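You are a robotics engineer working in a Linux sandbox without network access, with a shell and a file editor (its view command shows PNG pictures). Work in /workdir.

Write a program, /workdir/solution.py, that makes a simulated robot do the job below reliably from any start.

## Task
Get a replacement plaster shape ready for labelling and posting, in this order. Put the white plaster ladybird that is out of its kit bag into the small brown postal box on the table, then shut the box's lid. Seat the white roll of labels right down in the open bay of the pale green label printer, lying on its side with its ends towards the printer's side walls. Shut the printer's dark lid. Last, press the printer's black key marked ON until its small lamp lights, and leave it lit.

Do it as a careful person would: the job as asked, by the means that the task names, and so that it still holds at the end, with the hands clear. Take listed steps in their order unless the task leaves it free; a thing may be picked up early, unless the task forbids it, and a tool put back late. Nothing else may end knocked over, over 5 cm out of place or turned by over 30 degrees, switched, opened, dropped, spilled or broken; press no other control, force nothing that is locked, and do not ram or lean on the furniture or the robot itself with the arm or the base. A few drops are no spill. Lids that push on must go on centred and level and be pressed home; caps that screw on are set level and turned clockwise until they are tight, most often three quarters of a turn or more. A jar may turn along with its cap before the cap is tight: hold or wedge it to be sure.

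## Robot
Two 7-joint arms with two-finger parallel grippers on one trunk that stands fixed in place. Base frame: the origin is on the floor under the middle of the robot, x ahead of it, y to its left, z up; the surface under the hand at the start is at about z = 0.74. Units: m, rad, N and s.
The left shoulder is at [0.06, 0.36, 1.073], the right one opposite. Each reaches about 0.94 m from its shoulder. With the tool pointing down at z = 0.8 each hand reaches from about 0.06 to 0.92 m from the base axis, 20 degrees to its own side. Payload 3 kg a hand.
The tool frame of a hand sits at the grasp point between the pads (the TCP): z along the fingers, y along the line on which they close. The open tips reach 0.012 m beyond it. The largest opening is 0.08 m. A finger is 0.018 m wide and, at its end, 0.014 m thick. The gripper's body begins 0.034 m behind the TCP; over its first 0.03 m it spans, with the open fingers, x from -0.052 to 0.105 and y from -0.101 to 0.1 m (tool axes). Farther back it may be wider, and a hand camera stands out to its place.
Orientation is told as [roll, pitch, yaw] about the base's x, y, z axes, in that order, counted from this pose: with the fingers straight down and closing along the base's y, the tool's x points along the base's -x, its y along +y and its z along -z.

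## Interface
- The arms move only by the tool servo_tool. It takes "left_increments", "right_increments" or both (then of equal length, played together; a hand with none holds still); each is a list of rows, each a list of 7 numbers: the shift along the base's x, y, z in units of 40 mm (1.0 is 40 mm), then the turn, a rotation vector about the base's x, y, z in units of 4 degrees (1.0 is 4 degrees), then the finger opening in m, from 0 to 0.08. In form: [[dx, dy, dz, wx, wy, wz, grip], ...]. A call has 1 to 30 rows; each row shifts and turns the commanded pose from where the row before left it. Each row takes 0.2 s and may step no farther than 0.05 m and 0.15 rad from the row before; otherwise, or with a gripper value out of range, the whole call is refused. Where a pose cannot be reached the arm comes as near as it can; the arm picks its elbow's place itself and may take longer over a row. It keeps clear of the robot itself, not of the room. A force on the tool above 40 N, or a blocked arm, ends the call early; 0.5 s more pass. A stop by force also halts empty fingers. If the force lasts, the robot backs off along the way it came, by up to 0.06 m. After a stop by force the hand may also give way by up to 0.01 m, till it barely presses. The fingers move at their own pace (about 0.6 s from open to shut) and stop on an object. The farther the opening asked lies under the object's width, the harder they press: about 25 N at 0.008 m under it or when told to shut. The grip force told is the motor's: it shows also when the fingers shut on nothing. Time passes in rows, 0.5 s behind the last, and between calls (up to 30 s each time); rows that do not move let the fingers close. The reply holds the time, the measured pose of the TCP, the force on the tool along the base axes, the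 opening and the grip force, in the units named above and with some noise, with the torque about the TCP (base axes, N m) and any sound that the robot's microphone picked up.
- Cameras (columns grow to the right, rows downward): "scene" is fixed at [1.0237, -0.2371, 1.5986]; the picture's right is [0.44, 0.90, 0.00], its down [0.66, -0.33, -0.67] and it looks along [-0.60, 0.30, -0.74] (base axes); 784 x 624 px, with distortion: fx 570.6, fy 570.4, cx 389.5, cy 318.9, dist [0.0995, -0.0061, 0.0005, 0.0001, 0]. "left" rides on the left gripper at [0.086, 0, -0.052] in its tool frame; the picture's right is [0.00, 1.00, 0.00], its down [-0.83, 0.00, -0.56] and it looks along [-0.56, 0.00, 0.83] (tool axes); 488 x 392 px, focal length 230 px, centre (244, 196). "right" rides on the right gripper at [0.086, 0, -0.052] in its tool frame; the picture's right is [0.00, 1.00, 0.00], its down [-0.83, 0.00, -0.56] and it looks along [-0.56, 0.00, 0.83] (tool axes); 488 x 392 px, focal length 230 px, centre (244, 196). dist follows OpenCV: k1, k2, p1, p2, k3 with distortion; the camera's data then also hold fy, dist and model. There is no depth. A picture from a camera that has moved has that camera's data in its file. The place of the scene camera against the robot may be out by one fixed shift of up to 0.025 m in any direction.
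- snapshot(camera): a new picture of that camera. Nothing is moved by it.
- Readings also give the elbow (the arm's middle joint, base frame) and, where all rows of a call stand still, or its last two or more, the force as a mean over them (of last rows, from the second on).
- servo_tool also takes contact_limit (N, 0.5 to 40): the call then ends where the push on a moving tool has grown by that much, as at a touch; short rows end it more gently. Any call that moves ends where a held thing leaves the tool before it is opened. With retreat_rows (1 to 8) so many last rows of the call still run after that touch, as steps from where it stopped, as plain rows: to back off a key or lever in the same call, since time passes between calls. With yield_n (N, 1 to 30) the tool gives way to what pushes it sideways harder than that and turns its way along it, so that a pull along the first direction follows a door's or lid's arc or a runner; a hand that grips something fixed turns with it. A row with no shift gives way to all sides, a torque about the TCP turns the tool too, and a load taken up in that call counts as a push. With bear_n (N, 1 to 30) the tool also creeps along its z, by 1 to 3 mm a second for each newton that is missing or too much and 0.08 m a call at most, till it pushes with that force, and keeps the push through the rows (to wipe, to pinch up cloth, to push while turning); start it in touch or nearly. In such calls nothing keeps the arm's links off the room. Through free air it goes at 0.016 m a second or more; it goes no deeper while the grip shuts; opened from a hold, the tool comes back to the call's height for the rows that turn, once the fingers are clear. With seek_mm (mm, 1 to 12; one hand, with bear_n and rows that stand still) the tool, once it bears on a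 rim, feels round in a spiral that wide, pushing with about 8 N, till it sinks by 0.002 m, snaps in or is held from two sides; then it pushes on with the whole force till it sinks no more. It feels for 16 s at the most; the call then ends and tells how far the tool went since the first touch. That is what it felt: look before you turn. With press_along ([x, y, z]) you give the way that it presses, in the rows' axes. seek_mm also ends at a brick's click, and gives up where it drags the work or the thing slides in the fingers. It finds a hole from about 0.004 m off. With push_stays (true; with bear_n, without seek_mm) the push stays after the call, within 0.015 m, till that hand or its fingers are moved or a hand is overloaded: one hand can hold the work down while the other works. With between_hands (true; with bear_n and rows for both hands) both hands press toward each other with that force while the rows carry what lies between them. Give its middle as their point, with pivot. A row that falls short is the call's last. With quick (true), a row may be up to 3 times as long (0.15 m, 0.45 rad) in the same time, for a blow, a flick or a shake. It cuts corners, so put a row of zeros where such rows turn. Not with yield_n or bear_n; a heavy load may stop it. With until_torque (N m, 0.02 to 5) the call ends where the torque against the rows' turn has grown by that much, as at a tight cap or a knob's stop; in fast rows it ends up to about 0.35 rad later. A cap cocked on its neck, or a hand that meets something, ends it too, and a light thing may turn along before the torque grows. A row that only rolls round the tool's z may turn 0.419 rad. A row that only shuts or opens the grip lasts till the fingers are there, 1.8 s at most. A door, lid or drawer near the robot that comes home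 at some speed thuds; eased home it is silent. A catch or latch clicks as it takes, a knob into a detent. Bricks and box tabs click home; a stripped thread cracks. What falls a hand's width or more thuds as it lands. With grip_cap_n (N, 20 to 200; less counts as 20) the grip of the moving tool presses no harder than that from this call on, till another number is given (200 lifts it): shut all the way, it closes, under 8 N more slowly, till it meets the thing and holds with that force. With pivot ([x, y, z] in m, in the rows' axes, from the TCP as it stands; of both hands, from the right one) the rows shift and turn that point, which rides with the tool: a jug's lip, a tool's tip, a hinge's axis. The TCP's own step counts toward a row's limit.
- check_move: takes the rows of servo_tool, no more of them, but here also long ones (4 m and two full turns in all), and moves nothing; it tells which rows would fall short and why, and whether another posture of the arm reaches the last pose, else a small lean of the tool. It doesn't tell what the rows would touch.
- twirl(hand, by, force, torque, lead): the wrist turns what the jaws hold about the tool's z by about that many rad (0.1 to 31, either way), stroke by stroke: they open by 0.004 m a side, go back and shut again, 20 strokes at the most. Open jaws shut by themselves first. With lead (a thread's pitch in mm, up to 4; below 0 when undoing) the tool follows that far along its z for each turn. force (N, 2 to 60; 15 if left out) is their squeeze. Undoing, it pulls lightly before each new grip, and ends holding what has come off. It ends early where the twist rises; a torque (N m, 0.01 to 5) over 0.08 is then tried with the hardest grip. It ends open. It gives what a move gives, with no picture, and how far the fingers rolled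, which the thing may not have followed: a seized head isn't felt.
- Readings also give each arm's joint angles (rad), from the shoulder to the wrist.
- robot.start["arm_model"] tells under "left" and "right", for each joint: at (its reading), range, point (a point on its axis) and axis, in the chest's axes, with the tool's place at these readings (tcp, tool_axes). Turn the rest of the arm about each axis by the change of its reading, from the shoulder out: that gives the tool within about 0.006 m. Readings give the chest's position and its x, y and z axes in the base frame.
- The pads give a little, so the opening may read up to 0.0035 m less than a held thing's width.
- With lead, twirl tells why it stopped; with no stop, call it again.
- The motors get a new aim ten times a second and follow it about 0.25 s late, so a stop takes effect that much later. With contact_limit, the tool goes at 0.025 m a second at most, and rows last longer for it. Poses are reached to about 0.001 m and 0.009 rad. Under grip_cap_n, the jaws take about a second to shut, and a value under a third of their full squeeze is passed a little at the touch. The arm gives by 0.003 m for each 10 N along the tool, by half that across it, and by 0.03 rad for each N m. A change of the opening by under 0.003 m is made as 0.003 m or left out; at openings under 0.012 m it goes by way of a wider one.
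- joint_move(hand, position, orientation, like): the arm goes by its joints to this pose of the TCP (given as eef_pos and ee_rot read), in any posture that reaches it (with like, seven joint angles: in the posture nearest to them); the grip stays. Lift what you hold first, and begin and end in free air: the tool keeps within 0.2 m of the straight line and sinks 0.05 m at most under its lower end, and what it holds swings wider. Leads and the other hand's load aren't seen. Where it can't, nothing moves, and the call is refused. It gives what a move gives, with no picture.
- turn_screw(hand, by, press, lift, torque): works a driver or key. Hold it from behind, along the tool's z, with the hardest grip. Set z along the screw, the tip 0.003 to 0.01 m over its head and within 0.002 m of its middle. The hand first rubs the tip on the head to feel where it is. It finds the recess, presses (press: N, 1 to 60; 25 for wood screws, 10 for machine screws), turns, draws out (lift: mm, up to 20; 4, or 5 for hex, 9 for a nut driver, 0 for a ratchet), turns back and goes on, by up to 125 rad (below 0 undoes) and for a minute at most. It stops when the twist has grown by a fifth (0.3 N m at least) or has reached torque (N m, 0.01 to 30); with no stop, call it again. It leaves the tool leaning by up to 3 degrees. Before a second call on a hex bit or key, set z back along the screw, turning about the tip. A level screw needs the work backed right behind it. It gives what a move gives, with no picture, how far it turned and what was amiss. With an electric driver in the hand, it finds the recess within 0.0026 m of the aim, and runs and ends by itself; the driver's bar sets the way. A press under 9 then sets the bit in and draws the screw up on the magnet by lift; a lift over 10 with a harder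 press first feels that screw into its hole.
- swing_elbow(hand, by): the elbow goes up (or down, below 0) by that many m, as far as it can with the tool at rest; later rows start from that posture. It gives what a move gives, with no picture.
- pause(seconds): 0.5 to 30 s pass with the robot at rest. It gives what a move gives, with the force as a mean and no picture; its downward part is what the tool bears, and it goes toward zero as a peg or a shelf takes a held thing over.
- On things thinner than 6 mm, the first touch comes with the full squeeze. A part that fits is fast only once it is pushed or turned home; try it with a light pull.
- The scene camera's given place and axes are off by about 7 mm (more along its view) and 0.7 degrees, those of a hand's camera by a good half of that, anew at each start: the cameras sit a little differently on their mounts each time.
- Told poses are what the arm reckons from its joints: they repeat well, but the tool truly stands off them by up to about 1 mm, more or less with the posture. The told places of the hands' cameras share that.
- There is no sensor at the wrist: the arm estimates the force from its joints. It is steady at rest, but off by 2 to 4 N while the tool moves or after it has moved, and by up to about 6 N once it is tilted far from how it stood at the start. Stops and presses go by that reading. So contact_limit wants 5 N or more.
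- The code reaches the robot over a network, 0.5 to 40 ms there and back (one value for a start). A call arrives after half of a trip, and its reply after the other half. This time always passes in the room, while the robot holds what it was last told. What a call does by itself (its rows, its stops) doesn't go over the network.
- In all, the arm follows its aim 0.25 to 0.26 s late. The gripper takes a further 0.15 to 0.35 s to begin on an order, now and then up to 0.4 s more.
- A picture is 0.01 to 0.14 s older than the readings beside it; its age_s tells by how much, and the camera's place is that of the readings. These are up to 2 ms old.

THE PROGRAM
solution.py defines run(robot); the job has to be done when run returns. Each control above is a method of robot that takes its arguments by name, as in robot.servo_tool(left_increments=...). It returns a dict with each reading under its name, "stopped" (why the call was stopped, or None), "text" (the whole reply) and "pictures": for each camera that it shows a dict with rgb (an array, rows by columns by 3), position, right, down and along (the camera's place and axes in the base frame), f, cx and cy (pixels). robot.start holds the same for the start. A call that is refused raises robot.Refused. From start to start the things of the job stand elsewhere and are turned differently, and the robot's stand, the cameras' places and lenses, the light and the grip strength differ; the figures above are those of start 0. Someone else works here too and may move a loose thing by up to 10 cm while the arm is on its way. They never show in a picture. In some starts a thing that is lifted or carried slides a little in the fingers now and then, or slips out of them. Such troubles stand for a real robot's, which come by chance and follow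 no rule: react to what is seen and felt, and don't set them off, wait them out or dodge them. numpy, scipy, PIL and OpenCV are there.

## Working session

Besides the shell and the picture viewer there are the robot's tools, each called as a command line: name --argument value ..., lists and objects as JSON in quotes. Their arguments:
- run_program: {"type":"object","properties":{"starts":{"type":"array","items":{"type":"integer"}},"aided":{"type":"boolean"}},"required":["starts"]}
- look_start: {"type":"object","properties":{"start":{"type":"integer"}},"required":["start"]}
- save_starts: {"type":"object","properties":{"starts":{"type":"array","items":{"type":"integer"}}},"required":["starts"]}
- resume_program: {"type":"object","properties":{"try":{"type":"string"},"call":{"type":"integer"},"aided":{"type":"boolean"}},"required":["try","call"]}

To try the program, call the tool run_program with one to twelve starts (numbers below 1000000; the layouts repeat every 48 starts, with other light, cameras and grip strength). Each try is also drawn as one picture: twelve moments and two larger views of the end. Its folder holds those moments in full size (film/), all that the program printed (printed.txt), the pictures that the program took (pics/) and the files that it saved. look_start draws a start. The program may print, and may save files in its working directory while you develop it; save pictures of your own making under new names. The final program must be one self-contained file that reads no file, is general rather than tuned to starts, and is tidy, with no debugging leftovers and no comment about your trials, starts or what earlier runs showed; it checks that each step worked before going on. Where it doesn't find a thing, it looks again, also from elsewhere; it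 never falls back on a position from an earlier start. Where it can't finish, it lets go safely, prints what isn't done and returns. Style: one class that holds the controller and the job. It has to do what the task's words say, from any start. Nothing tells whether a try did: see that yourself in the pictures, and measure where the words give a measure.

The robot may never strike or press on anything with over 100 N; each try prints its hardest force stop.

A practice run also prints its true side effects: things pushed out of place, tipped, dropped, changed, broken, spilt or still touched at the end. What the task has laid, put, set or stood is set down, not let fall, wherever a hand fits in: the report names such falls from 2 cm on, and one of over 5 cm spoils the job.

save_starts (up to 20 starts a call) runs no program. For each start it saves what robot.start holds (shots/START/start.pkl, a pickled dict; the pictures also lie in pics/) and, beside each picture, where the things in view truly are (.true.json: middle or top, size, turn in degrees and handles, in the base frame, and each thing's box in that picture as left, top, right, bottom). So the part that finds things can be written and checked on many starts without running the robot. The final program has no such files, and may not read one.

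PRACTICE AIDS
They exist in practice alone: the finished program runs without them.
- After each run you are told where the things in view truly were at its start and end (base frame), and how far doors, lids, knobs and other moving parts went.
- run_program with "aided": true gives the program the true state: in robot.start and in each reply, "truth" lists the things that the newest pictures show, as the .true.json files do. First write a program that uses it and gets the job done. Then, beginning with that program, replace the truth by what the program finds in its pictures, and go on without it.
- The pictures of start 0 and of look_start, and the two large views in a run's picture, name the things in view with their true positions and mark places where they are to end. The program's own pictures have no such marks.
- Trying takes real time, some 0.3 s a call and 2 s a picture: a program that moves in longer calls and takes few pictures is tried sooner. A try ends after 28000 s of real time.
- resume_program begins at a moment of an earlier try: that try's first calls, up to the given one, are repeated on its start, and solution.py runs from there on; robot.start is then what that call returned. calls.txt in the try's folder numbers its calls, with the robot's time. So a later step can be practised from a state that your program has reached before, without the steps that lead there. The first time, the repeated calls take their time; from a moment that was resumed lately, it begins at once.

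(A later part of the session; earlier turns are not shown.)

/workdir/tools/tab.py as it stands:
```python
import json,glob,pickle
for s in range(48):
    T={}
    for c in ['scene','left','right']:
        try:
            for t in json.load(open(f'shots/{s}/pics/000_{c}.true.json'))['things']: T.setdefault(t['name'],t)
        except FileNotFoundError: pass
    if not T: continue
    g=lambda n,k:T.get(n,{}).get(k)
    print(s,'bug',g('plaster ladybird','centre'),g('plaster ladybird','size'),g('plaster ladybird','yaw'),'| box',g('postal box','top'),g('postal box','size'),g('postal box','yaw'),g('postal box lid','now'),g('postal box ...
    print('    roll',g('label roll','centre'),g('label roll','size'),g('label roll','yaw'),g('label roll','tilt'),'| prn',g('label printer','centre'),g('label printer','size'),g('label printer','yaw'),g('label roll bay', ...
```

```bash
cd /workdir && cat part_job.py
```

```text
class Job:
    """Controls the two arms and does the job."""

    def __init__(self, robot):
        self.robot = robot
        self.reading = robot.start
        self.grip = {hand: float(np.clip(robot.start[hand + "_width"], 0, OPEN)) for hand in HANDS}
        self.active = "left"
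        self.places = {}
        self.lids = {kind: lid.open for kind, lid in LIDS.items()}
        self.heard = ""

    # ------------------------------------------------------------- moving
    def pose(self, hand):
        position = np.array(self.reading[hand + "_eef_pos"])
        axes = Rotation.from_euler("xyz", self.reading[hand + "_ee_rot"]).as_matrix() @ FINGERS_DOWN
        bearing = position - SHOULDER[hand]
        last_joint = self.reading[hand + "_joint angles"][6] * (1 if hand == "left" else -1)
        return tool_pose(position, axes, np.arctan2(bearing[1], bearing[0]) + last_joint)

    def width(self, hand):
        return self.reading[hand + "_width"]

    def rows(self, hand, poses):
        rows = []
        for a, b in zip(poses, poses[1:]):
            swing = Rotation.from_matrix(tool_axes(b) @ tool_axes(a).T).as_rotvec()
            rows.append([*((b[:3] - a[:3]) / 0.04).tolist(), *(swing / DEG / 4).tolist(), self.grip[hand]])
        return rows

    def play(self, hand, rows, **options):
        """Play the rows; returns why they were stopped, or None."""
        for first in range(0, len(rows), 30):
            self.reading = self.robot.servo_tool(**{hand + "_increments": rows[first:first + 30]}, **options)
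            self.heard += str(self.reading.get("heard", ""))
            if self.reading["stopped"]:
                return self.reading["stopped"]
        return None

    def move(self, hand, poses, step=FREE, **options):
        """Move along straight lines through the poses; returns why the move was stopped, or None."""
        start = self.pose(hand)
        path = between([start, *poses], step, 0.13 if step >= FREE else 0.09)
        return self.play(hand, self.rows(hand, [start, *path]), **options)

    def arrived(self, hand, pose, tolerance=0.004):
        error = self.pose(hand) - pose
        return np.linalg.norm(error[:3]) < tolerance and np.linalg.norm([wrap(error[3]), *error[4:]]) < 0.05

    def set_grip(self, hand, opening):
        self.grip[hand] = opening
        self.play(hand, [[0, 0, 0, 0, 0, 0, opening]])

    def touch(self, hand, pose, beyond, force):
        """Creep down through the pose; returns how far above it the tool met something, or None."""
        if not self.move(hand, [raised(pose, 0.005)], NEAR, contact_limit=force):
            if not self.move(hand, [raised(pose, -beyond)], CREEP, contact_limit=force):
                return None
        return self.pose(hand)[2] - pose[2]

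    def park(self, hand):
        if not self.arrived(hand, REST[hand], 0.02):
            self.travel(hand, REST[hand])

    def use(self, hand):
        """Get the other arm out of this one's way."""
        self.park(HANDS[1 - HANDS.index(hand)])
        self.active = hand

    def travel(self, hand, goal, load=None):
        """Go up, across above everything and down to the goal; says whether the tool got there."""
        start = self.pose(hand)
        points = self.obstacles(without=load and load.kind)
        solids = PALM + fingers(OPEN if load else self.grip[hand]) + ([load.solid] if load else [])
        hang = load.hang if load else TIP
        for height in TABLE + hang + np.arange(0.05, 0.27, 0.015):
            up, over = (raised(pose, max(0, height - pose[2])) for pose in (start, goal))
            if all(clearance(hand, pose, solids, points) > 0.018 for pose in between([up, over], 0.015, 0.15)[:-1]):
                break
        path = [pose for pose, last in zip((up, over, goal), (start, up, over)) if np.abs(pose - last).max() > 1e-3]
        stopped = self.move(hand, path or [goal], LOADED if load else FREE)
        if not stopped and not self.arrived(hand, goal):
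            self.move(hand, [goal], LOADED)
        return not stopped and self.arrived(hand, goal, 0.01)

    # ----------------------------------------------------------- planning
    def solids(self, kind, with_lid=True):
        """Where the parts of the box or the printer are."""
        parts = BODIES[kind] + (lid_solids(kind, self.lids[kind]) if with_lid else [])
        return placed(parts, turn(self.places[kind][2]), origin_of(self.places[kind]))

    def obstacles(self, without=None):
        """Points on the things that are known to stand on the table."""
        points = [np.zeros((0, 3))]
        for kind, place in self.places.items():
            if kind != without:
                points.append(surface(self.solids(kind), 0.009) if kind in BODIES else on_table(place, HULLS[kind]))
        return np.vstack(points)

    def options(self, hands, position, axes, cost, **more):
        """An option for each way in which one of the hands can take a pose."""
        out = []
        for hand in hands:
            for pose in with_turns(hand, position, axes):
                _, _, reach, twist = arm_shape(hand, pose)
                if reach < WRIST_REACH:
                    effort = np.linalg.norm(pose[4:]) / (10 * DEG) + 0.25 * abs(twist) + 0.6 * (hand != self.active)
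                    out.append(SimpleNamespace(hand=hand, pose=pose, cost=cost + effort, **more))
        return out

    @staticmethod
    def strain(hand, poses, solids, points, wanted=0.02):
        """The cost of stretching the arm and of passing near things in these poses; inf if it cannot be done."""
        shapes = [arm_shape(hand, pose) for pose in poses]
        reach = max(shape[2] for shape in shapes)
        low, high = WRIST_TURN[hand]
        if reach > WRIST_REACH or not all(low - 0.1 < shape[3] < high + 0.1 for shape in shapes):
            return np.inf
        gap = wanted
        for pose in poses:
            lowest = pose[2] + (PALM_CORNERS @ tool_axes(pose)[2]).min()
            gap = min(gap, lowest - TABLE, clearance(hand, pose, solids, points))
            if gap < 0.003:
                return np.inf
        return 40 * max(0, reach - 0.675) + 8 * (1 - gap / wanted) ** 2

    @staticmethod
    def way_in(pose, back):
        """The poses passed on the way down to a pose, the last stretch along the fingers."""
        hover = backed(pose, back)
        return [pose, backed(pose, back / 2), hover] + [raised(hover, h) for h in (0.03, 0.06, 0.09)]

    def plan_view(self, point, height, hands=HANDS, twists=(0, -0.6, 0.6, -1.2, 1.2, -1.8, 1.8)):
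        """A pose from which a hand's camera has the point in clear view."""
        points = self.obstacles()
        walls = [part for kind in BODIES if kind in self.places for part in self.solids(kind)]
        marks = point + rings([(0.012, 0.012)], [0.003], 6)
        options = []
        for hand, twist, pull in itertools.product(hands, twists, (0, 0.04, 0.08, 0.12, 0.16, 0.2)):
            outward = unit((point - SHOULDER[hand]) * [1, 1, 0])
            position = (point - pull * outward) * [1, 1, 0] + (TABLE + height) * UP
            axes = nodded(np.arctan2(outward[1], outward[0]) + twist, 0)
            options += self.options([hand], position, axes, 15 * pull)

        def extra_cost(option):
            axes = tool_axes(option.pose)
            eye = option.pose[:3] + axes @ CAMERA_PLACE
            x, y, z = (point - eye) @ axes @ CAMERA_AXES
            if abs(x) > 0.7 * z or not -0.6 * z < y < 0.25 * z:
                return np.inf
            cover = hidden(marks, eye, walls, 0.0).mean()
            return 6 * cover + self.strain(option.hand, [option.pose], PALM + fingers(OPEN), points)

        return cheapest(options, extra_cost)

    def ladybird_grasps(self):
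        place = self.places["ladybird"]
        pad = surface([cuboid(-PAD, PAD, 0, 0, -0.006, TIP)], 0.001)
        options = []
        for yaw, nod in itertools.product(np.arange(0, 360, 15) * DEG, np.array([0, 8, -8, 16, -16, 24, 32, 38]) * DEG):
            axes = nodded(yaw, nod)
            spread = pad @ axes.T
            lowest = spread[:, 2].min()
            middle = spread[spread[:, 2] < lowest + 0.007].mean(0)
            position = origin_of(place) - [middle[0], middle[1], lowest - 0.0015]
            options += self.options(HANDS, position, axes, 0, opening=0.056, size=(0.030, 0.039))
        return options

    def roll_end_grasps(self, hands=HANDS):
        """Grasps by the upper edge of the two ends, so that the roll hangs far below the fingertips."""
        place = self.places["roll"]
        options = []
        for side, nod in itertools.product((-90, 90), np.array([0, 8, -8, 16, -16, 24, -24, 32, -32, 40]) * DEG):
            axes = nodded(place[2] + side * DEG, nod)
            position = origin_of(place) + ROLL_RADIUS * UP - ROLL_DEPTH * axes[:, 2]
            options += self.options(hands, position, axes, 0, opening=OPEN, size=(0.059, 0.067))
        return options

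    def roll_waist_grasps(self):
        """Grasps across the roll, for moving it on the table."""
        place = self.places["roll"]
        options = []
        for side, nod, cant in itertools.product((0, 180), np.array([0, 10, -10, 20, -20, 28, -28, 36, 42]) * DEG,
                                                 np.array([0, 8, -8, 16, -16, 22, -22]) * DEG):
            axes = nodded(place[2] + side * DEG, nod, cant)
            position = origin_of(place) + ROLL_RADIUS * UP - 0.005 * axes[:, 2]
            if position[2] + (surface(fingers(0.064), 1.0) @ axes[2]).min() > TABLE + 0.002:
                options += self.options(HANDS, position, axes, 0, opening=0.064, size=(0.042, 0.051))
        return options

    def plan_grasp(self, kind, options):
        points = self.obstacles(without=kind)
        own = on_table(self.places[kind], HULLS[kind])

        def extra_cost(option):
            if clearance(option.hand, option.pose, PALM, own) < 0.002:
                return np.inf
            return self.strain(option.hand, self.way_in(option.pose, HOVER), PALM + fingers(option.opening), points)

        return cheapest(options, extra_cost)

    def plan_into_box(self, hand, nod):
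        """Where the fingers let the ladybird go, at the height at which they would touch the floor."""
        place = self.places["box"]
        points = self.obstacles(without="ladybird")
        points = points[points[:, 2] > TABLE + BOX_FLOOR + 0.002]
        options = []
        for yaw, tilt, y in itertools.product(np.arange(0, 360, 15) * DEG, np.array([0, 6, -6, 11, -11]) * DEG,
                                              (-0.008, -0.022, 0.006)):
            axes = nodded(place[2] + yaw, tilt)
            position = on_table(place, [0, y, BOX_FLOOR + 0.003]) - TIP * axes[:, 2]
            options += self.options([hand], position, axes, 20 * abs(y + 0.008) + abs(tilt - nod) / (8 * DEG))
        return cheapest(options, lambda o: self.strain(
            hand, [raised(o.pose, h) for h in np.arange(0, 0.16, 0.02)], PALM + fingers(0.052), points, 0.012))

    def plan_into_bay(self, hands=HANDS):
        """Where the fingertips rest on the side walls with the roll hanging in the bay."""
        place = self.places["printer"]
        points = self.obstacles(without="roll")
        options = []
        for side, tilt, cant in itertools.product((90, -90), np.array([4, 8, 12, 16, 20, 25, 30, 35]) * DEG,
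                                                  np.array([0, 3, -3]) * DEG):
            axes = nodded(place[2] + side * DEG, -np.sign(side) * tilt, cant)
            lowest = (surface(fingers(ROLL_LENGTH), 1.0) @ axes[2]).min()
            position = on_table(place, [0, -0.003, 0]) - ROLL_DEPTH * axes[:, 2]
            position[2] = TABLE + RIM - lowest
            options += self.options(hands, position, axes, abs(cant) / (2 * DEG))
        return cheapest(options, lambda o: self.strain(
            o.hand, [raised(o.pose, h) for h in np.arange(0, 0.13, 0.015)], PALM, points, 0.012))

    def lid_sweep(self, kind, axes, side):
        """Tool positions that push the lid shut from behind with closed fingers, or None if the hand is in the way."""
        lid, place = LIDS[kind], self.places[kind]
        own = turn(place[2]).T @ axes
        tips = surface(fingers(0), 0.003) @ own.T
        positions = []
        for angle in np.linspace(self.lids[kind] + 0.011 / lid.push_radius, 0, 20):
            frame = lid_axes(angle)
            position = np.array([side, -lid.push_radius, 0]) - TIP * (frame.T @ own[:, 2])
            local = tips @ frame + position
            over = local[local[:, 1] > -lid.length]
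            if not len(over) or over[:, 1].max() < -lid.length + 0.011:
                return None
            position[2] += lid.face - over[:, 2].min()
            position = frame @ position + lid.hinge
            if gap_to((surface(lid_solids(kind, angle), 0.008) - position) @ own, PALM).min() < 0.006:
                return None
            positions.append(on_table(place, position))
        return positions

    def plan_lid(self, kind):
        lid, place = LIDS[kind], self.places[kind]
        points = np.vstack([self.obstacles(without=kind), surface(self.solids(kind, with_lid=False), 0.009)])
        everything = self.obstacles()
        edge = on_table(place, lid_axes(self.lids[kind]) @ [0, -lid.push_radius, 0] + lid.hinge)
        outer = turn(place[2]) @ lid_axes(self.lids[kind])[:, 2]
        leans = [np.zeros(3)] + [size * DEG * turn(way * DEG)[:, 0] for size in (10, 20, 28, 35)
                                 for way in range(0, 360, 30)]
        options = []
        for yaw, lean, side in itertools.product(np.arange(0, 360, 30) * DEG, leans, lid.push_sides):
            axes = rotation(lean) @ nodded(place[2] + yaw, 0)
            if axes[:, 2] @ outer < np.sin(55 * DEG):
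                cost = abs(np.sin(2 * yaw)) + 0.3 * abs(np.cos(yaw)) + 30 * abs(side)
                options.append(SimpleNamespace(axes=axes, side=side, extra=cost,
                                               cost=cost + np.linalg.norm(lean) / (10 * DEG)))

        def extra_cost(option):
            if not self.options(HANDS, edge + turn(place[2])[:, 0] * option.side, option.axes, 0):
                return np.inf
            positions = self.lid_sweep(kind, option.axes, option.side)
            if positions is None:
                return np.inf

            def path_cost(way):
                way.poses = [np.array([*position, *way.pose[3:]]) for position in positions]
                way_in = self.way_in(way.pose, 0.04)
                return (self.strain(way.hand, way.poses + [raised(way.poses[-1], 0.06)], PALM, points)
                        + self.strain(way.hand, way_in, PALM + fingers(0), everything, 0.006)
                        + self.strain(way.hand, way.poses[:-3], fingers(0), points, 0.006))

            option.way = cheapest(self.options(HANDS, positions[0], option.axes, option.extra), path_cost)
            return np.inf if option.way is None else option.way.total - option.cost

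        best = cheapest(options, extra_cost)
        return best and best.way

    def plan_key(self):
        """A pose in which one corner of the closed fingertips rests on the ON key."""
        place = self.places["printer"]
        points = self.obstacles()
        corners = surface(fingers(0)[:2], 1.0)
        options = []
        for yaw, nod, cant in itertools.product(np.arange(0, 360, 15) * DEG, np.array([9, -9, 18, -18]) * DEG,
                                                np.array([7, -7]) * DEG):
            axes = nodded(place[2] + yaw, nod, cant)
            corner = corners[np.argmin(corners @ axes[2])]
            position = on_table(place, ON_KEY) - axes @ (corner * [0.8, 0.85, 1])
            if gap_to((on_table(place, [GO_KEY]) - position) @ axes, fingers(0))[0] > 0.025:
                options += self.options(HANDS, position, axes, 0.5 * abs(wrap(yaw - 90 * DEG)))
        return cheapest(options, lambda o: self.strain(
            o.hand, [raised(o.pose, h) for h in np.arange(0, 0.1, 0.02)], PALM, points))

    def plan_roll_stand(self, grasp, load):
        """Where to lay the roll so that the hand that reaches the bay can take it by its ends."""
        old = self.places["roll"]
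        points = self.obstacles(without="roll")
        hands = [hand for hand in HANDS if self.plan_into_bay([hand])]
        printer = self.places["printer"]
        axes, offset = tool_axes(grasp.pose), grasp.pose[:3] - origin_of(old)
        options = []
        for spot in self.free_spots():
            for swing in np.arange(-180, 180, 20) * DEG:
                cost = 4 * np.linalg.norm(spot - old[:2]) + 4 * np.linalg.norm(spot - printer[:2]) + 0.2 * abs(swing)
                options += self.options([grasp.hand], origin_of(spot) + turn(swing) @ offset, turn(swing) @ axes,
                                        cost, place=np.array([*spot, old[2] + swing]))

        def extra_cost(option):
            cost = self.strain(grasp.hand, self.way_in(option.pose, HOVER), PALM + fingers(grasp.opening), points)
            if not np.isfinite(cost):
                return cost
            self.places["roll"] = option.place
            regrasp = self.plan_grasp("roll", self.roll_end_grasps(hands))
            self.places["roll"] = old
            return np.inf if regrasp is None else cost + max(0, regrasp.total - 1.5)

        return cheapest(options, extra_cost)

    # ------------------------------------------------------------ the job
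    def inspect(self, kind, hands=HANDS):
        """Look at a thing from close by and note where it is."""
        for attempt in range(3):
            if attempt or kind not in self.places:
                self.search(kind)
            target = on_table(self.places[kind], VIEW_POINTS[kind])
            view = self.plan_view(target, VIEW_HEIGHTS[kind], hands) or self.plan_view(target, 0.3)
            if view is not None:
                self.use(view.hand)
                self.grip[view.hand] = OPEN
                self.travel(view.hand, view.pose)
                if self.watch(kind, view.hand):
                    return
        raise RuntimeError(f"the {kind} could not be seen from close by")

    def watch(self, kind, hand):
        """Measure a thing's place with the hand's camera until it is at rest; says whether it was seen."""
        for _ in range(6):
            place = self.measure(kind, hand)
            if place is None:
                return False
            shift = np.linalg.norm(place[:2] - self.places[kind][:2])
            self.places[kind] = place
            if shift < 0.004:
                break
            self.reading = self.robot.pause(seconds=0.5)
        return True

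    def pick(self, kind, plan):
        """Grasp a thing and lift it a little; returns the grasp, or None if plan() finds none."""
        for _ in range(8):
            grasp = plan()
            if grasp is None:
                return None
            hand, planned = grasp.hand, self.places[kind]
            self.use(hand)
            self.grip[hand] = grasp.opening
            if not self.travel(hand, backed(grasp.pose, HOVER)) or not self.watch(kind, hand):
                self.inspect(kind)
                continue
            place = self.places[kind]
            swing = wrap(place[2] - planned[2], np.pi) if kind == "roll" else 0.0
            if np.linalg.norm(place[:2] - planned[:2]) > 0.008 or abs(swing) > 6 * DEG:
                continue
            position = origin_of(place) + turn(swing) @ (grasp.pose[:3] - origin_of(planned))
            grasp.pose = tool_pose(position, turn(swing) @ tool_axes(grasp.pose), grasp.pose[3])
            if self.close_on(kind, grasp):
                return grasp
            self.set_grip(hand, grasp.opening)
            self.move(hand, [backed(self.pose(hand), HOVER)], NEAR)
            if not self.watch(kind, hand):
                self.inspect(kind)
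        raise RuntimeError(f"the {kind} could not be picked up")

    def close_on(self, kind, grasp):
        """Go down round the thing, make sure that it is still there, grip and lift; says whether it is held."""
        hand = grasp.hand
        if self.move(hand, [backed(grasp.pose, 0.03), grasp.pose], NEAR, contact_limit=7):
            return False
        if not self.arrived(hand, grasp.pose, 0.0007):
            self.move(hand, [grasp.pose], CREEP)
        place = self.measure(kind, hand)
        if place is not None and np.linalg.norm(place[:2] - self.places[kind][:2]) > 0.005:
            return False
        self.set_grip(hand, 0.0)
        if not self.holds(grasp):
            return False
        grasp.pose = self.pose(hand)
        self.move(hand, [raised(grasp.pose, 0.015)], NEAR)
        return self.holds(grasp)

    def holds(self, grasp):
        return grasp.size[0] < self.width(grasp.hand) < grasp.size[1]

    def load_of(self, kind, grasp):
        """The held thing as a solid on the tool."""
        points = (on_table(self.places[kind], HULLS[kind]) - grasp.pose[:3]) @ tool_axes(grasp.pose)
        low, high = points.min(0), points.max(0)
        return SimpleNamespace(kind=kind, points=points, hang=high[2], solid=cuboid(*np.c_[low, high].ravel()))

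    def lost(self, kind, hand):
        """Note that a thing has left the fingers, and find it again."""
        print(f"The {kind} slipped out of the fingers; looking for it.")
        self.places[kind] = np.array([*self.pose(hand)[:2], self.places[kind][2]])
        self.inspect(kind)

    def pack_ladybird(self):
        for _ in range(5):
            self.inspect("ladybird")
            if self.in_box():
                del self.places["ladybird"]
                return
            grasp = self.pick("ladybird", lambda: self.plan_grasp("ladybird", self.ladybird_grasps()))
            if grasp is None:
                raise RuntimeError("no hand can grasp the ladybird where it lies")
            hand, load = grasp.hand, self.load_of("ladybird", grasp)
            goal = self.plan_into_box(hand, np.arcsin(tool_axes(grasp.pose)[2, 0]))
            if goal is None:
                raise RuntimeError("the hand cannot reach into the box")
            self.travel(hand, raised(goal.pose, 0.075), load)
            if not self.holds(grasp):
                self.lost("ladybird", hand)
                continue
            self.watch("box", hand)
            self.touch(hand, goal.pose, 0.005, 6)
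            self.move(hand, [raised(self.pose(hand), 0.001)], CREEP)
            self.set_grip(hand, 0.05)
            self.places["ladybird"] = np.array([*goal.pose[:2], 0])
            self.move(hand, [raised(goal.pose, 0.075)], NEAR)
        raise RuntimeError("the ladybird is not in the box")

    def in_box(self):
        box = self.places["box"]
        x, y, _ = (origin_of(self.places["ladybird"]) - origin_of(box)) @ turn(box[2])
        return abs(x) < 0.07 and abs(y) < 0.06

    def shut_lid(self, kind):
        for _ in range(3):
            self.inspect(kind)
            if self.lids[kind] < 2 * DEG:
                return
            sweep = self.plan_lid(kind)
            if sweep is None:
                raise RuntimeError(f"no hand can get behind the lid of the {kind}")
            hand, poses = sweep.hand, sweep.poses
            self.use(hand)
            self.grip[hand] = 0.0
            self.travel(hand, backed(poses[0], 0.04))
            if not self.move(hand, poses[:1], NEAR, contact_limit=7):
                if not self.move(hand, poses[1:-1], NEAR):
                    print("lid touch", self.touch(hand, poses[-1], 0.005, 10), self.heard)
            self.move(hand, [backed(self.pose(hand), 0.05)], LOADED)
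        raise RuntimeError(f"the lid of the {kind} is not shut")

    def lay_roll_within_reach(self):
        grasp = self.pick("roll", lambda: self.plan_grasp("roll", self.roll_waist_grasps() + self.roll_end_grasps()))
        if grasp is None:
            raise RuntimeError("no hand can grasp the roll where it lies")
        hand, load = grasp.hand, self.load_of("roll", grasp)
        goal = self.plan_roll_stand(grasp, load)
        if goal is None:
            raise RuntimeError("there is no free place to lay the roll")
        self.travel(hand, raised(goal.pose, 0.015), load)
        if not self.holds(grasp):
            self.lost("roll", hand)
            return
        self.touch(hand, goal.pose, 0.004, 6)
        self.set_grip(hand, grasp.opening)
        self.places["roll"] = goal.place
        self.move(hand, [backed(self.pose(hand), HOVER)], NEAR)

    def load_roll(self):
        for _ in range(7):
            self.inspect("roll")
            if self.in_bay():
                del self.places["roll"]
                return
            hands = [hand for hand in HANDS if self.plan_into_bay([hand])]
            if not hands:
                raise RuntimeError("no hand reaches the printer's bay")
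            grasp = self.pick("roll", lambda: self.plan_grasp("roll", self.roll_end_grasps(hands)))
            if grasp is None:
                self.lay_roll_within_reach()
                continue
            hand, load = grasp.hand, self.load_of("roll", grasp)
            goal = self.plan_into_bay([hand])
            self.travel(hand, raised(goal.pose, 0.06), load)
            if not self.holds(grasp):
                self.lost("roll", hand)
                continue
            self.watch("printer", hand)
            goal = self.plan_into_bay([hand])
            self.move(hand, [raised(goal.pose, 0.06)], NEAR)
            print("rim touch", self.touch(hand, goal.pose, 0.003, 6))
            self.set_grip(hand, 0.074)
            self.places["roll"] = self.places["printer"].copy()
            self.move(hand, [raised(goal.pose, 0.06)], NEAR)
        raise RuntimeError("the roll is not in the bay")

    def in_bay(self):
        return np.linalg.norm(self.places["roll"][:2] - self.places["printer"][:2]) < 0.02

    def switch_on(self):
        press = self.plan_key()
        if press is None:
            raise RuntimeError("no hand reaches the ON key")
        hand = press.hand
        self.use(hand)
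        self.grip[hand] = 0.0
        self.travel(hand, raised(press.pose, 0.05))
        self.watch("printer", hand)
        press = self.plan_key()
        self.heard = ""
        print("key touch", self.touch(hand, press.pose, 0.006, 8), self.heard)
        self.move(hand, [raised(press.pose, 0.05)], NEAR)
        self.watch("printer", hand)

    def work(self):
        self.survey()
        self.pack_ladybird()
        self.shut_lid("box")
        self.load_roll()
        self.shut_lid("printer")
        self.switch_on()
        for hand in HANDS:
            self.park(hand)

    def survey(self):
        for kind in ("printer", "box", "roll", "ladybird"):
            self.search(kind)
        for hand in HANDS[::-1]:
            self.use(hand)
            for twists, height in (((-1.2, -0.9, -0.6), 0.23), ((0, 0.3, -0.3), 0.33), ((1.2, 0.9, 0.6), 0.23)):
                view = self.plan_view(on_table(self.places["printer"], LAMP), height, [hand], twists)
                if view is not None:
                    self.travel(hand, view.pose)
                    self.measure("printer", hand)
        self.inspect("box")
        self.inspect("roll")


HOVER = 0.05
ROLL_DEPTH = TIP + ROLL_RADIUS - 0.007
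VIEW_POINTS = {"box": [0, 0.01, 0.045], "printer": [0, -0.03, RIM], "roll": [0, 0, 2 * ROLL_RADIUS], "ladybird": [0, 0, 0.013]}
VIEW_HEIGHTS = {"box": 0.27, "printer": 0.22, "roll": 0.2, "ladybird": 0.2}
```

```bash
cd /workdir && cat tools/plantest.py tools/layouts.py tools/rect.py tools/mont.py base.py; python3 tools/tab.py
```

```text
import sys,pickle,time; sys.path[:0]=['/workdir','/workdir/tools']
from job import *; from layouts import *
def f(o):
    if o is None: return 'NONE'
    return '%s l%2d t%+.1f c%.1f'%(o.hand[0],round(np.linalg.norm(o.pose[4:])/DEG),arm_shape(o.hand,o.pose)[3],o.total)
for s in (map(int,sys.argv[1:]) if sys.argv[1:] else range(48)):
    t0=time.time()
    j=Job(SimpleNamespace(start=pickle.load(open(f'shots/{s}/start.pkl','rb')))); j.places=places(things(s))
    g=j.plan_grasp('ladybird',j.ladybird_grasps()); b=g and j.plan_into_box(g.hand,np.arcsin(tool_axes(g.pose)[2,0])); del j.places['ladybird']
    l=j.plan_lid('box'); j.lids['box']=0
    bay={h:j.plan_into_bay([h]) for h in HANDS}; hs=[h for h in HANDS if bay[h]]
    r=j.plan_grasp('roll',j.roll_end_grasps(hs)); w=None if r else j.plan_grasp('roll',j.roll_waist_grasps()+j.roll_end_grasps()); del j.places['roll']
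    p=j.plan_lid('printer'); j.lids['printer']=0; k=j.plan_key()
    print(s,'bug',f(g),'in',f(b),'lid',f(l),'| bay',f(bay['left']),f(bay['right']),'roll',f(r),'' if r else f(w),'| lid',f(p),'key',f(k),'%.0fs'%(time.time()-t0),flush=True)
import json,numpy as np
def things(s):
    T={}
    for c in ['scene','left','right']:
        for t in json.load(open(f'/workdir/shots/{s}/pics/000_{c}.true.json'))['things']:
            T.setdefault(t['name']+('_site' if t['name']=='postal box' and 'top' in t else ''),t)
    return T
def places(T):
    P={}
    r=np.radians
    if 'plaster ladybird' in T: t=T['plaster ladybird']; P['ladybird']=np.array([*t['centre'][:2],r(t['yaw'])])
    if 'label roll' in T: t=T['label roll']; P['roll']=np.array([*t['centre'][:2],r(t['yaw'])])
    if 'postal box_site' in T: t=T['postal box_site']; P['box']=np.array([*t['top'][:2],r(t['yaw'])])
    elif 'postal box' in T: t=T['postal box']; P['box']=np.array([*t['centre'][:2],r(t['yaw'])])
    elif 'postal box lid' in T:
        t=T['postal box lid']; y=np.arctan2(-t['axis'][1],-t['axis'][0]); P['box']=np.array([t['pivot'][0]+.0675*np.sin(y),t['pivot'][1]-.0675*np.cos(y),y])
    if 'label roll bay' in T: t=T['label roll bay']; P['printer']=np.array([*t['top'][:2],r(t['yaw'])])
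    elif 'label printer' in T: t=T['label printer']; y=r(t['yaw']); P['printer']=np.array([t['centre'][0]-.0414*np.sin(y),t['centre'][1]+.0414*np.cos(y),y])
    elif 'printer lid' in T:
        t=T['printer lid']; y=np.arctan2(-t['axis'][1],-t['axis'][0]); P['printer']=np.array([t['pivot'][0]+.039*np.sin(y),t['pivot'][1]-.039*np.cos(y),y])
    return P
import sys,pickle,cv2,numpy as np
def proj(pic,P):
    d=P-pic['position']; z=d@pic['along']; x=d@pic['right']/z; y=d@pic['down']/z
    if 'dist' in pic:
        k1,k2,p1,p2,k3=pic['dist']; r=x*x+y*y; g=1+r*(k1+r*(k2+r*k3)); x,y=x*g+2*p1*x*y+p2*(r+2*x*x),y*g+p1*(r+2*y*y)+2*p2*x*y
    return np.stack([pic['cx']+pic['f']*x,pic['cy']+pic.get('fy',pic['f'])*y],-1)
def rect(pic,o,ex,ey,xr,yr,res=0.0002,grid=0.01):
    xs=np.arange(*xr,res); ys=np.arange(yr[1],yr[0],-res); X,Y=np.meshgrid(xs,ys)
    uv=proj(pic,o+X[...,None]*ex+Y[...,None]*ey).astype(np.float32)
    im=cv2.remap(pic['rgb'][...,::-1],uv[...,0],uv[...,1],cv2.INTER_CUBIC); ov=im.copy()
    for x in np.arange(np.ceil(xr[0]/grid)*grid,xr[1],grid):
        i=int(round((x-xr[0])/res)); cv2.line(ov,(i,0),(i,9999),(0,0,255),1); cv2.putText(im,'%d'%round(x*1000),(i+2,12),0,.4,(0,255,255)); cv2.putText(ov,'%d'%round(x*1000),(i+2,12),0,.4,(0,255,255))
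    for y in np.arange(np.ceil(yr[0]/grid)*grid,yr[1],grid):
        i=int(round((yr[1]-y)/res)); cv2.line(ov,(0,i),(9999,i),(0,0,255),1); cv2.putText(im,'%d'%round(y*1000),(2,i-2),0,.4,(0,255,255)); cv2.putText(ov,'%d'%round(y*1000),(2,i-2),0,.4,(0,255,255))
    return cv2.addWeighted(im,.7,ov,.3,0)
if __name__=='__main__':
    y=np.radians(76); ex=np.array([np.cos(y),np.sin(y),0]); ey=np.array([-np.sin(y),np.cos(y),0])
    ims=[rect(pickle.load(open(f'runs/005_start1/prn_{k}.pkl','rb'))['pic'],np.array([0.616,0.024,0.81]),ex,ey,(-.065,.065),(-.085,.065)) for k in 'bc']
    cv2.imwrite('v/m.png',np.hstack(ims))
import sys,cv2,numpy as np
out=sys.argv[1]; cols=int(sys.argv[2]); sc=float(sys.argv[3]); fs=sys.argv[4:]
ims=[]
for f in fs:
    im=cv2.imread(f); im=cv2.resize(im,None,fx=sc,fy=sc,interpolation=cv2.INTER_AREA if sc<1 else cv2.INTER_CUBIC)
    cv2.putText(im,f[-34:],(3,14),0,0.45,(0,255,255),1); ims.append(im)
h=max(i.shape[0] for i in ims); w=max(i.shape[1] for i in ims)
rows=(len(ims)+cols-1)//cols
M=np.zeros((rows*h,cols*w,3),np.uint8)
for k,i in enumerate(ims): M[k//cols*h:k//cols*h+i.shape[0],k%cols*w:k%cols*w+i.shape[1]]=i
cv2.imwrite(out,M)
import numpy as np, pickle, time, cv2
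from scipy.spatial.transform import Rotation as Rot
R0=np.diag([-1.,1,-1])
def rz(a): return Rot.from_euler('z',a).as_matrix()
def ry(a): return Rot.from_euler('y',a).as_matrix()
def rx(a): return Rot.from_euler('x',a).as_matrix()
CAM=np.array([0.086,0,-0.052]); CAMR=np.array([[0,1,0],[-0.827,0,-0.562],[-0.562,0,0.827]]).T
class Dev:
    def __init__(s,robot):
        s.r=robot; s.last=robot.start; s.grip={h:min(0.08,max(0,robot.start[h+'_width'])) for h in('left','right')}; s.truth={}; s.n=0; s.upd(robot.start)
    def upd(s,o):
        if 'left_eef_pos' in o: s.last=o
        t=o.get('truth')
        if t:
            if isinstance(t,dict): t=t.get('things',t)
            for x in t: s.truth[x['name']+('_site' if 'top' in x and x['name']=='postal box' else '')]=x
        return o
    def pose(s,h): return np.array(s.last[h+'_eef_pos']),Rot.from_euler('xyz',s.last[h+'_ee_rot']).as_matrix()@R0
    def path(s,h,poses,grip=None,step=0.04,turn=0.12,**kw):
        if grip is not None: s.grip[h]=grip
        p,R=s.pose(h); rows=[]
        for q,Q in poses:
            d=np.array(q)-p; w=Rot.from_matrix(Q@R.T).as_rotvec()
            n=max(1,int(np.ceil(max(np.linalg.norm(d)/step,np.linalg.norm(w)/turn))))
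            rows+=[[*(d/n/0.04),*(np.degrees(w)/n/4),s.grip[h]]]*n
            p,R=np.array(q),Q
        for i in range(0,len(rows),30):
            o=s.upd(s.r.servo_tool(**{h+'_increments':[[float(v) for v in r] for r in rows[i:i+30]]},**kw))
            if o['stopped']: print('STOP',o['stopped']); break
        return o
    def go(s,h,p,R,**kw):
        o=s.path(h,[(p,R)],**kw); q,Q=s.pose(h)
        print(h,'go',np.round(p,4),'err',np.round(q-p,4),np.round(Rot.from_matrix(Q@R.T).as_rotvec(),3),'F',o[h+'_ft_force'],'w',o[h+'_width'],'t',o['time'])
        return o
    def snap(s,c,name):
        o=s.upd(s.r.snapshot(camera=c)); pic=dict(o['pictures'][c]); pic['rgb']=np.array(pic['rgb'])
        pickle.dump(dict(pic=pic,read={k:v for k,v in s.last.items() if k.startswith(('left','right'))},truth=s.truth),open(name+'.pkl','wb'))
        cv2.imwrite(name+'.png',pic['rgb'][...,::-1]); return pic
    def look(s,h,target,dist,yaw,tilt,**kw):
        R=rz(yaw)@ry(tilt)@R0
        c=np.array(target)-dist*(R@CAMR[:,2]); return s.go(h,c-R@CAM,R,**kw)
0 bug [0.482, 0.02, 0.746] [0.033, 0.037, 0.013] -158.0 | box [0.516, -0.162, 0.743] [0.148, 0.116] -174.0 130.0 [1.0, 0.1, 0.0]
    roll [0.745, 0.343, 0.764] [0.064, 0.047, 0.047] 60.0 0 | prn [0.597, 0.221, 0.775] [0.104, 0.163, 0.071] 76.0 [0.086, 0.064] 110.0
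1 bug [0.778, 0.22, 0.746] [0.033, 0.037, 0.013] -106.0 | box [0.448, -0.073, 0.743] [0.148, 0.116] -3.0 130.0 [-1.0, 0.06, 0.0]
    roll [0.782, 0.077, 0.764] [0.064, 0.047, 0.047] 44.0 0 | prn [0.656, 0.014, 0.775] [0.104, 0.163, 0.071] 76.0 [0.086, 0.064] 110.0
2 bug [0.652, -0.05, 0.746] [0.033, 0.037, 0.013] 172.0 | box [0.458, -0.16, 0.743] [0.148, 0.116] -145.0 130.0 [0.82, 0.58, 0.0]
    roll [0.856, 0.156, 0.764] [0.064, 0.047, 0.047] -138.0 0 | prn None None None [0.086, 0.064] 110.0
3 bug [0.795, 0.202, 0.746] [0.033, 0.037, 0.013] -102.0 | box [0.473, -0.163, 0.743] [0.148, 0.116] 79.0 130.0 [-0.18, -0.98, 0.0]
    roll [0.827, -0.011, 0.764] [0.064, 0.047, 0.047] 175.0 0 | prn [0.644, 0.086, 0.775] [0.104, 0.163, 0.071] 106.0 [0.086, 0.064] 110.0
4 bug [0.497, 0.03, 0.746] [0.033, 0.037, 0.013] -176.0 | box [0.4, -0.088, 0.743] [0.148, 0.116] -132.0 130.0 [0.67, 0.74, 0.0]
    roll [0.735, 0.157, 0.764] [0.064, 0.047, 0.047] 152.0 0 | prn [0.642, 0.009, 0.775] [0.104, 0.163, 0.071] 150.0 [0.086, 0.064] 110.0
5 bug [0.757, 0.123, 0.746] [0.033, 0.037, 0.013] -171.0 | box [0.417, -0.113, 0.743] [0.148, 0.116] -59.0 130.0 [-0.51, 0.86, 0.0]
    roll [0.855, 0.186, 0.764] [0.064, 0.047, 0.047] -17.0 0 | prn [0.601, 0.067, 0.775] [0.104, 0.163, 0.071] -141.0 [0.086, 0.064] 110.0
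6 bug [0.568, 0.181, 0.746] [0.033, 0.037, 0.013] -96.0 | box [0.46, -0.105, 0.743] [0.148, 0.116] 126.0 130.0 [0.59, -0.81, 0.0]
    roll [0.839, 0.223, 0.764] [0.064, 0.047, 0.047] -6.0 0 | prn [0.714, 0.141, 0.775] [0.104, 0.163, 0.071] 115.0 [0.086, 0.064] 110.0
7 bug [0.747, 0.207, 0.746] [0.033, 0.037, 0.013] -19.0 | box [0.517, 0.049, 0.743] [0.148, 0.116] 81.0 130.0 [-0.16, -0.99, 0.0]
    roll [0.759, 0.083, 0.764] [0.064, 0.047, 0.047] 43.0 0 | prn [0.802, -0.138, 0.775] [0.104, 0.163, 0.071] 96.0 None 110.0
8 bug [0.872, 0.177, 0.746] [0.033, 0.037, 0.013] 145.0 | box [0.448, -0.108, 0.743] [0.148, 0.116] 14.0 130.0 [-0.97, -0.24, 0.0]
    roll [0.91, 0.113, 0.764] [0.064, 0.047, 0.047] 79.0 0 | prn None None None None 110.0
9 bug [0.642, 0.263, 0.746] [0.033, 0.037, 0.013] 162.0 | box [0.328, -0.102, 0.743] [0.148, 0.116] 35.0 130.0 [-0.82, -0.58, 0.0]
    roll [0.691, 0.118, 0.764] [0.064, 0.047, 0.047] -111.0 0 | prn [0.678, -0.148, 0.775] [0.104, 0.163, 0.071] -172.0 [0.086, 0.064] 110.0
10 bug [0.769, 0.218, 0.746] [0.033, 0.037, 0.013] 91.0 | box [0.311, -0.059, 0.743] [0.148, 0.116] 138.0 130.0 [0.74, -0.68, 0.0]
    roll [0.773, -0.068, 0.764] [0.064, 0.047, 0.047] 147.0 0 | prn [0.598, -0.101, 0.775] [0.104, 0.163, 0.071] -79.0 [0.086, 0.064] 110.0
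11 bug [0.881, 0.185, 0.746] [0.033, 0.037, 0.013] 3.0 | box [0.634, 0.101, 0.743] [0.148, 0.116] 60.0 130.0 [-0.5, -0.87, 0.0]
    roll [0.831, 0.096, 0.764] [0.064, 0.047, 0.047] 44.0 0 | prn [0.769, -0.114, 0.775] [0.104, 0.163, 0.071] 179.0 [0.086, 0.064] 110.0
12 bug [0.691, 0.332, 0.746] [0.033, 0.037, 0.013] -11.0 | box [0.433, -0.023, 0.743] [0.148, 0.116] -8.0 130.0 [-0.99, 0.14, 0.0]
    roll [0.538, 0.197, 0.764] [0.064, 0.047, 0.047] -178.0 0 | prn [0.632, 0.033, 0.775] [0.104, 0.163, 0.071] -135.0 [0.086, 0.064] 110.0
13 bug [0.644, 0.112, 0.746] [0.033, 0.037, 0.013] 96.0 | box [0.48, 0.047, 0.743] [0.148, 0.116] 115.0 130.0 [0.42, -0.91, 0.0]
    roll [0.658, 0.194, 0.764] [0.064, 0.047, 0.047] -36.0 0 | prn [0.672, -0.055, 0.775] [0.104, 0.163, 0.071] -5.0 None 110.0
14 bug [0.691, 0.267, 0.746] [0.033, 0.037, 0.013] -15.0 | box None None None 130.0 [0.32, -0.95, 0.0]
    roll [0.731, -0.079, 0.764] [0.064, 0.047, 0.047] -71.0 0 | prn [0.569, -0.009, 0.775] [0.104, 0.163, 0.071] 143.0 [0.086, 0.064] 110.0
15 bug [0.585, 0.241, 0.746] [0.033, 0.037, 0.013] -141.0 | box [0.397, -0.1, 0.743] [0.148, 0.116] -129.0 130.0 [0.63, 0.77, 0.0]
    roll [0.74, 0.086, 0.764] [0.064, 0.047, 0.047] 83.0 0 | prn [0.528, 0.078, 0.775] [0.104, 0.163, 0.071] 97.0 [0.086, 0.064] 110.0
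16 bug [0.65, 0.216, 0.746] [0.033, 0.037, 0.013] -160.0 | box [0.455, -0.078, 0.743] [0.148, 0.116] 26.0 130.0 [-0.9, -0.43, 0.0]
    roll [0.756, 0.245, 0.764] [0.064, 0.047, 0.047] 132.0 0 | prn [0.68, -0.016, 0.775] [0.104, 0.163, 0.071] 86.0 [0.086, 0.064] 110.0
17 bug [0.84, 0.176, 0.746] [0.033, 0.037, 0.013] 63.0 | box [0.419, -0.2, 0.743] [0.148, 0.116] 163.0 130.0 [0.96, -0.29, 0.0]
    roll [0.745, 0.147, 0.764] [0.064, 0.047, 0.047] -158.0 0 | prn [0.574, 0.038, 0.775] [0.104, 0.163, 0.071] 120.0 [0.086, 0.064] 110.0
18 bug [0.747, 0.228, 0.746] [0.033, 0.037, 0.013] 102.0 | box [0.494, -0.148, 0.743] [0.148, 0.116] 88.0 130.0 [-0.03, -1.0, 0.0]
    roll [0.898, 0.113, 0.764] [0.064, 0.047, 0.047] 12.0 0 | prn [0.698, -0.011, 0.775] [0.104, 0.163, 0.071] -11.0 [0.086, 0.064] 110.0
19 bug [0.814, 0.184, 0.746] [0.033, 0.037, 0.013] -115.0 | box [0.585, -0.018, 0.743] [0.148, 0.116] 65.0 130.0 [-0.42, -0.91, 0.0]
    roll [0.764, 0.074, 0.764] [0.064, 0.047, 0.047] 77.0 0 | prn [0.702, -0.144, 0.775] [0.104, 0.163, 0.071] -57.0 [0.086, 0.064] 110.0
20 bug [0.778, 0.339, 0.746] [0.033, 0.037, 0.013] 126.0 | box [0.542, -0.06, 0.743] [0.148, 0.116] -151.0 130.0 [0.88, 0.48, 0.0]
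    roll [0.737, 0.245, 0.764] [0.064, 0.047, 0.047] 81.0 0 | prn [0.645, 0.11, 0.775] [0.104, 0.163, 0.071] 36.0 [0.086, 0.064] 110.0
21 bug [0.559, 0.295, 0.746] [0.033, 0.037, 0.013] 39.0 | box [0.365, -0.125, 0.743] [0.148, 0.116] -5.0 130.0 [-1.0, 0.09, 0.0]
    roll [0.631, 0.211, 0.764] [0.064, 0.047, 0.047] 166.0 0 | prn None None None [0.086, 0.064] 110.0
22 bug [0.597, 0.276, 0.746] [0.033, 0.037, 0.013] 106.0 | box [0.469, -0.108, 0.743] [0.148, 0.116] -173.0 130.0 [0.99, 0.12, 0.0]
    roll [0.725, 0.26, 0.764] [0.064, 0.047, 0.047] 146.0 0 | prn [0.696, 0.062, 0.775] [0.104, 0.163, 0.071] -31.0 [0.086, 0.064] 110.0
23 bug [0.895, 0.203, 0.746] [0.033, 0.037, 0.013] -165.0 | box [0.54, -0.189, 0.743] [0.148, 0.116] -141.0 130.0 [0.78, 0.63, 0.0]
    roll [0.804, 0.235, 0.764] [0.064, 0.047, 0.047] -44.0 0 | prn [0.705, 0.027, 0.775] [0.104, 0.163, 0.071] 147.0 [0.086, 0.064] 110.0
24 bug [0.836, 0.224, 0.746] [0.033, 0.037, 0.013] 177.0 | box [0.424, -0.035, 0.743] [0.148, 0.116] -171.0 130.0 [0.99, 0.16, 0.0]
    roll [0.721, 0.318, 0.764] [0.064, 0.047, 0.047] 25.0 0 | prn [0.76, 0.118, 0.775] [0.104, 0.163, 0.071] 32.0 [0.086, 0.064] 110.0
25 bug [0.871, 0.172, 0.746] [0.033, 0.037, 0.013] 4.0 | box [0.455, -0.158, 0.743] [0.148, 0.116] -59.0 130.0 [-0.52, 0.86, 0.0]
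    roll [0.644, 0.048, 0.764] [0.064, 0.047, 0.047] -21.0 0 | prn None None None None 110.0
26 bug [0.694, 0.169, 0.746] [0.033, 0.037, 0.013] 25.0 | box [0.537, -0.113, 0.743] [0.148, 0.116] 110.0 130.0 [0.35, -0.94, 0.0]
    roll [0.883, 0.132, 0.764] [0.064, 0.047, 0.047] -8.0 0 | prn None None None [0.086, 0.064] 110.0
27 bug [0.783, 0.329, 0.746] [0.033, 0.037, 0.013] 92.0 | box [0.477, -0.099, 0.743] [0.148, 0.116] 123.0 130.0 [0.54, -0.84, 0.0]
    roll [0.704, 0.239, 0.764] [0.064, 0.047, 0.047] -107.0 0 | prn [0.598, 0.071, 0.775] [0.104, 0.163, 0.071] 16.0 [0.086, 0.064] 110.0
28 bug [0.71, 0.257, 0.746] [0.033, 0.037, 0.013] 61.0 | box [0.442, -0.117, 0.743] [0.148, 0.116] -77.0 130.0 [-0.22, 0.98, 0.0]
    roll [0.822, 0.059, 0.764] [0.064, 0.047, 0.047] -54.0 0 | prn [0.615, 0.001, 0.775] [0.104, 0.163, 0.071] 18.0 None 110.0
29 bug [0.64, 0.175, 0.746] [0.033, 0.037, 0.013] -42.0 | box [0.422, -0.056, 0.743] [0.148, 0.116] -176.0 130.0 [1.0, 0.07, 0.0]
    roll [0.735, 0.03, 0.764] [0.064, 0.047, 0.047] -66.0 0 | prn [0.71, -0.104, 0.775] [0.104, 0.163, 0.071] -131.0 [0.086, 0.064] 110.0
30 bug [0.861, 0.232, 0.746] [0.033, 0.037, 0.013] 127.0 | box [0.42, -0.04, 0.743] [0.148, 0.116] -14.0 130.0 [-0.97, 0.23, 0.0]
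    roll [0.758, 0.255, 0.764] [0.064, 0.047, 0.047] 37.0 0 | prn [0.692, 0.009, 0.775] [0.104, 0.163, 0.071] 152.0 [0.086, 0.064] 110.0
31 bug [0.617, 0.29, 0.746] [0.033, 0.037, 0.013] -132.0 | box [0.457, -0.124, 0.743] [0.148, 0.116] -105.0 130.0 [0.26, 0.97, 0.0]
    roll [0.602, 0.119, 0.764] [0.064, 0.047, 0.047] 46.0 0 | prn [0.643, -0.027, 0.775] [0.104, 0.163, 0.071] 57.0 None 110.0
32 bug [0.576, 0.201, 0.746] [0.033, 0.037, 0.013] -158.0 | box [0.411, -0.036, 0.743] [0.148, 0.116] 45.0 130.0 [-0.71, -0.7, 0.0]
    roll [0.773, 0.158, 0.764] [0.064, 0.047, 0.047] -59.0 0 | prn [0.655, -0.052, 0.775] [0.104, 0.163, 0.071] -5.0 [0.086, 0.064] 110.0
33 bug [0.63, 0.204, 0.746] [0.033, 0.037, 0.013] 102.0 | box [0.479, -0.124, 0.743] [0.148, 0.116] -129.0 130.0 [0.63, 0.77, 0.0]
    roll [0.867, 0.034, 0.764] [0.064, 0.047, 0.047] 93.0 0 | prn [0.756, -0.138, 0.775] [0.104, 0.163, 0.071] -109.0 None 110.0
34 bug [0.679, 0.066, 0.746] [0.033, 0.037, 0.013] 110.0 | box [0.463, -0.153, 0.743] [0.148, 0.116] -103.0 130.0 [0.23, 0.97, 0.0]
    roll [0.906, 0.072, 0.764] [0.064, 0.047, 0.047] -67.0 0 | prn [0.778, -0.022, 0.775] [0.104, 0.163, 0.071] -105.0 [0.086, 0.064] 110.0
35 bug [0.78, 0.165, 0.746] [0.033, 0.037, 0.013] -23.0 | box [0.37, -0.149, 0.743] [0.148, 0.116] 39.0 130.0 [-0.78, -0.62, 0.0]
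    roll [0.772, -0.057, 0.764] [0.064, 0.047, 0.047] -160.0 0 | prn None None None None 110.0
36 bug [0.713, 0.336, 0.746] [0.033, 0.037, 0.013] -108.0 | box [0.473, -0.094, 0.743] [0.148, 0.116] -141.0 130.0 [0.78, 0.63, 0.0]
    roll [0.821, 0.114, 0.764] [0.064, 0.047, 0.047] -67.0 0 | prn [0.67, -0.004, 0.775] [0.104, 0.163, 0.071] -28.0 [0.086, 0.064] 110.0
37 bug [0.857, 0.215, 0.746] [0.033, 0.037, 0.013] -48.0 | box [0.491, -0.221, 0.743] [0.148, 0.116] -45.0 130.0 [-0.71, 0.7, 0.0]
    roll [0.743, 0.007, 0.764] [0.064, 0.047, 0.047] -119.0 0 | prn None None None None 110.0
38 bug [0.588, 0.169, 0.746] [0.033, 0.037, 0.013] 81.0 | box [0.422, -0.037, 0.743] [0.148, 0.116] -67.0 130.0 [-0.4, 0.92, 0.0]
    roll [0.611, 0.048, 0.764] [0.064, 0.047, 0.047] -147.0 0 | prn [0.713, -0.088, 0.775] [0.104, 0.163, 0.071] -142.0 [0.086, 0.064] 110.0
39 bug [0.577, 0.032, 0.746] [0.033, 0.037, 0.013] -14.0 | box [0.412, -0.092, 0.743] [0.148, 0.116] 159.0 130.0 [0.94, -0.35, 0.0]
    roll [0.795, -0.008, 0.764] [0.064, 0.047, 0.047] -144.0 0 | prn None None None [0.086, 0.064] 110.0
40 bug [0.796, -0.003, 0.746] [0.033, 0.037, 0.013] -65.0 | box [0.547, -0.191, 0.743] [0.148, 0.116] 41.0 130.0 [-0.76, -0.65, 0.0]
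    roll [0.826, -0.126, 0.764] [0.064, 0.047, 0.047] -175.0 0 | prn [0.611, 0.014, 0.775] [0.104, 0.163, 0.071] -150.0 [0.086, 0.064] 110.0
41 bug [0.676, 0.175, 0.746] [0.033, 0.037, 0.013] 166.0 | box [0.482, -0.072, 0.743] [0.148, 0.116] 48.0 130.0 [-0.67, -0.74, 0.0]
    roll [0.873, -0.081, 0.764] [0.064, 0.047, 0.047] 48.0 0 | prn [0.681, -0.109, 0.775] [0.104, 0.163, 0.071] -135.0 [0.086, 0.064] 110.0
42 bug [0.613, 0.188, 0.746] [0.033, 0.037, 0.013] -166.0 | box [0.443, -0.142, 0.743] [0.148, 0.116] 122.0 130.0 [0.53, -0.85, 0.0]
    roll [0.745, -0.122, 0.764] [0.064, 0.047, 0.047] 6.0 0 | prn [0.568, -0.004, 0.775] [0.104, 0.163, 0.071] 10.0 [0.086, 0.064] 110.0
43 bug [0.564, 0.251, 0.746] [0.033, 0.037, 0.013] 172.0 | box [0.343, -0.046, 0.743] [0.148, 0.116] -160.0 130.0 [0.94, 0.35, 0.0]
    roll [0.752, 0.21, 0.764] [0.064, 0.047, 0.047] 93.0 0 | prn [0.673, 0.003, 0.775] [0.104, 0.163, 0.071] -152.0 [0.086, 0.064] 110.0
44 bug [0.703, 0.17, 0.746] [0.033, 0.037, 0.013] 173.0 | box [0.456, -0.131, 0.743] [0.148, 0.116] 84.0 130.0 [-0.1, -0.99, 0.0]
    roll [0.763, 0.052, 0.764] [0.064, 0.047, 0.047] -69.0 0 | prn None None None [0.086, 0.064] 110.0
45 bug [0.819, 0.045, 0.746] [0.033, 0.037, 0.013] -57.0 | box [0.481, -0.167, 0.743] [0.148, 0.116] 10.0 130.0 [-0.99, -0.17, 0.0]
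    roll [0.856, -0.1, 0.764] [0.064, 0.047, 0.047] -161.0 0 | prn [0.615, 0.001, 0.775] [0.104, 0.163, 0.071] 8.0 [0.086, 0.064] 110.0
46 bug [0.705, 0.311, 0.746] [0.033, 0.037, 0.013] -75.0 | box [0.492, 0.028, 0.743] [0.148, 0.116] 61.0 130.0 [-0.48, -0.88, 0.0]
    roll [0.892, 0.083, 0.764] [0.064, 0.047, 0.047] -158.0 0 | prn [0.811, -0.118, 0.775] [0.104, 0.163, 0.071] -141.0 [0.086, 0.064] 110.0
47 bug [0.836, 0.166, 0.746] [0.033, 0.037, 0.013] 0.0 | box [0.491, -0.031, 0.743] [0.148, 0.116] 159.0 130.0 [0.93, -0.35, 0.0]
    roll [0.778, 0.309, 0.764] [0.064, 0.047, 0.047] 17.0 0 | prn [0.594, 0.152, 0.775] [0.104, 0.163, 0.071] 14.0 None 110.0
```

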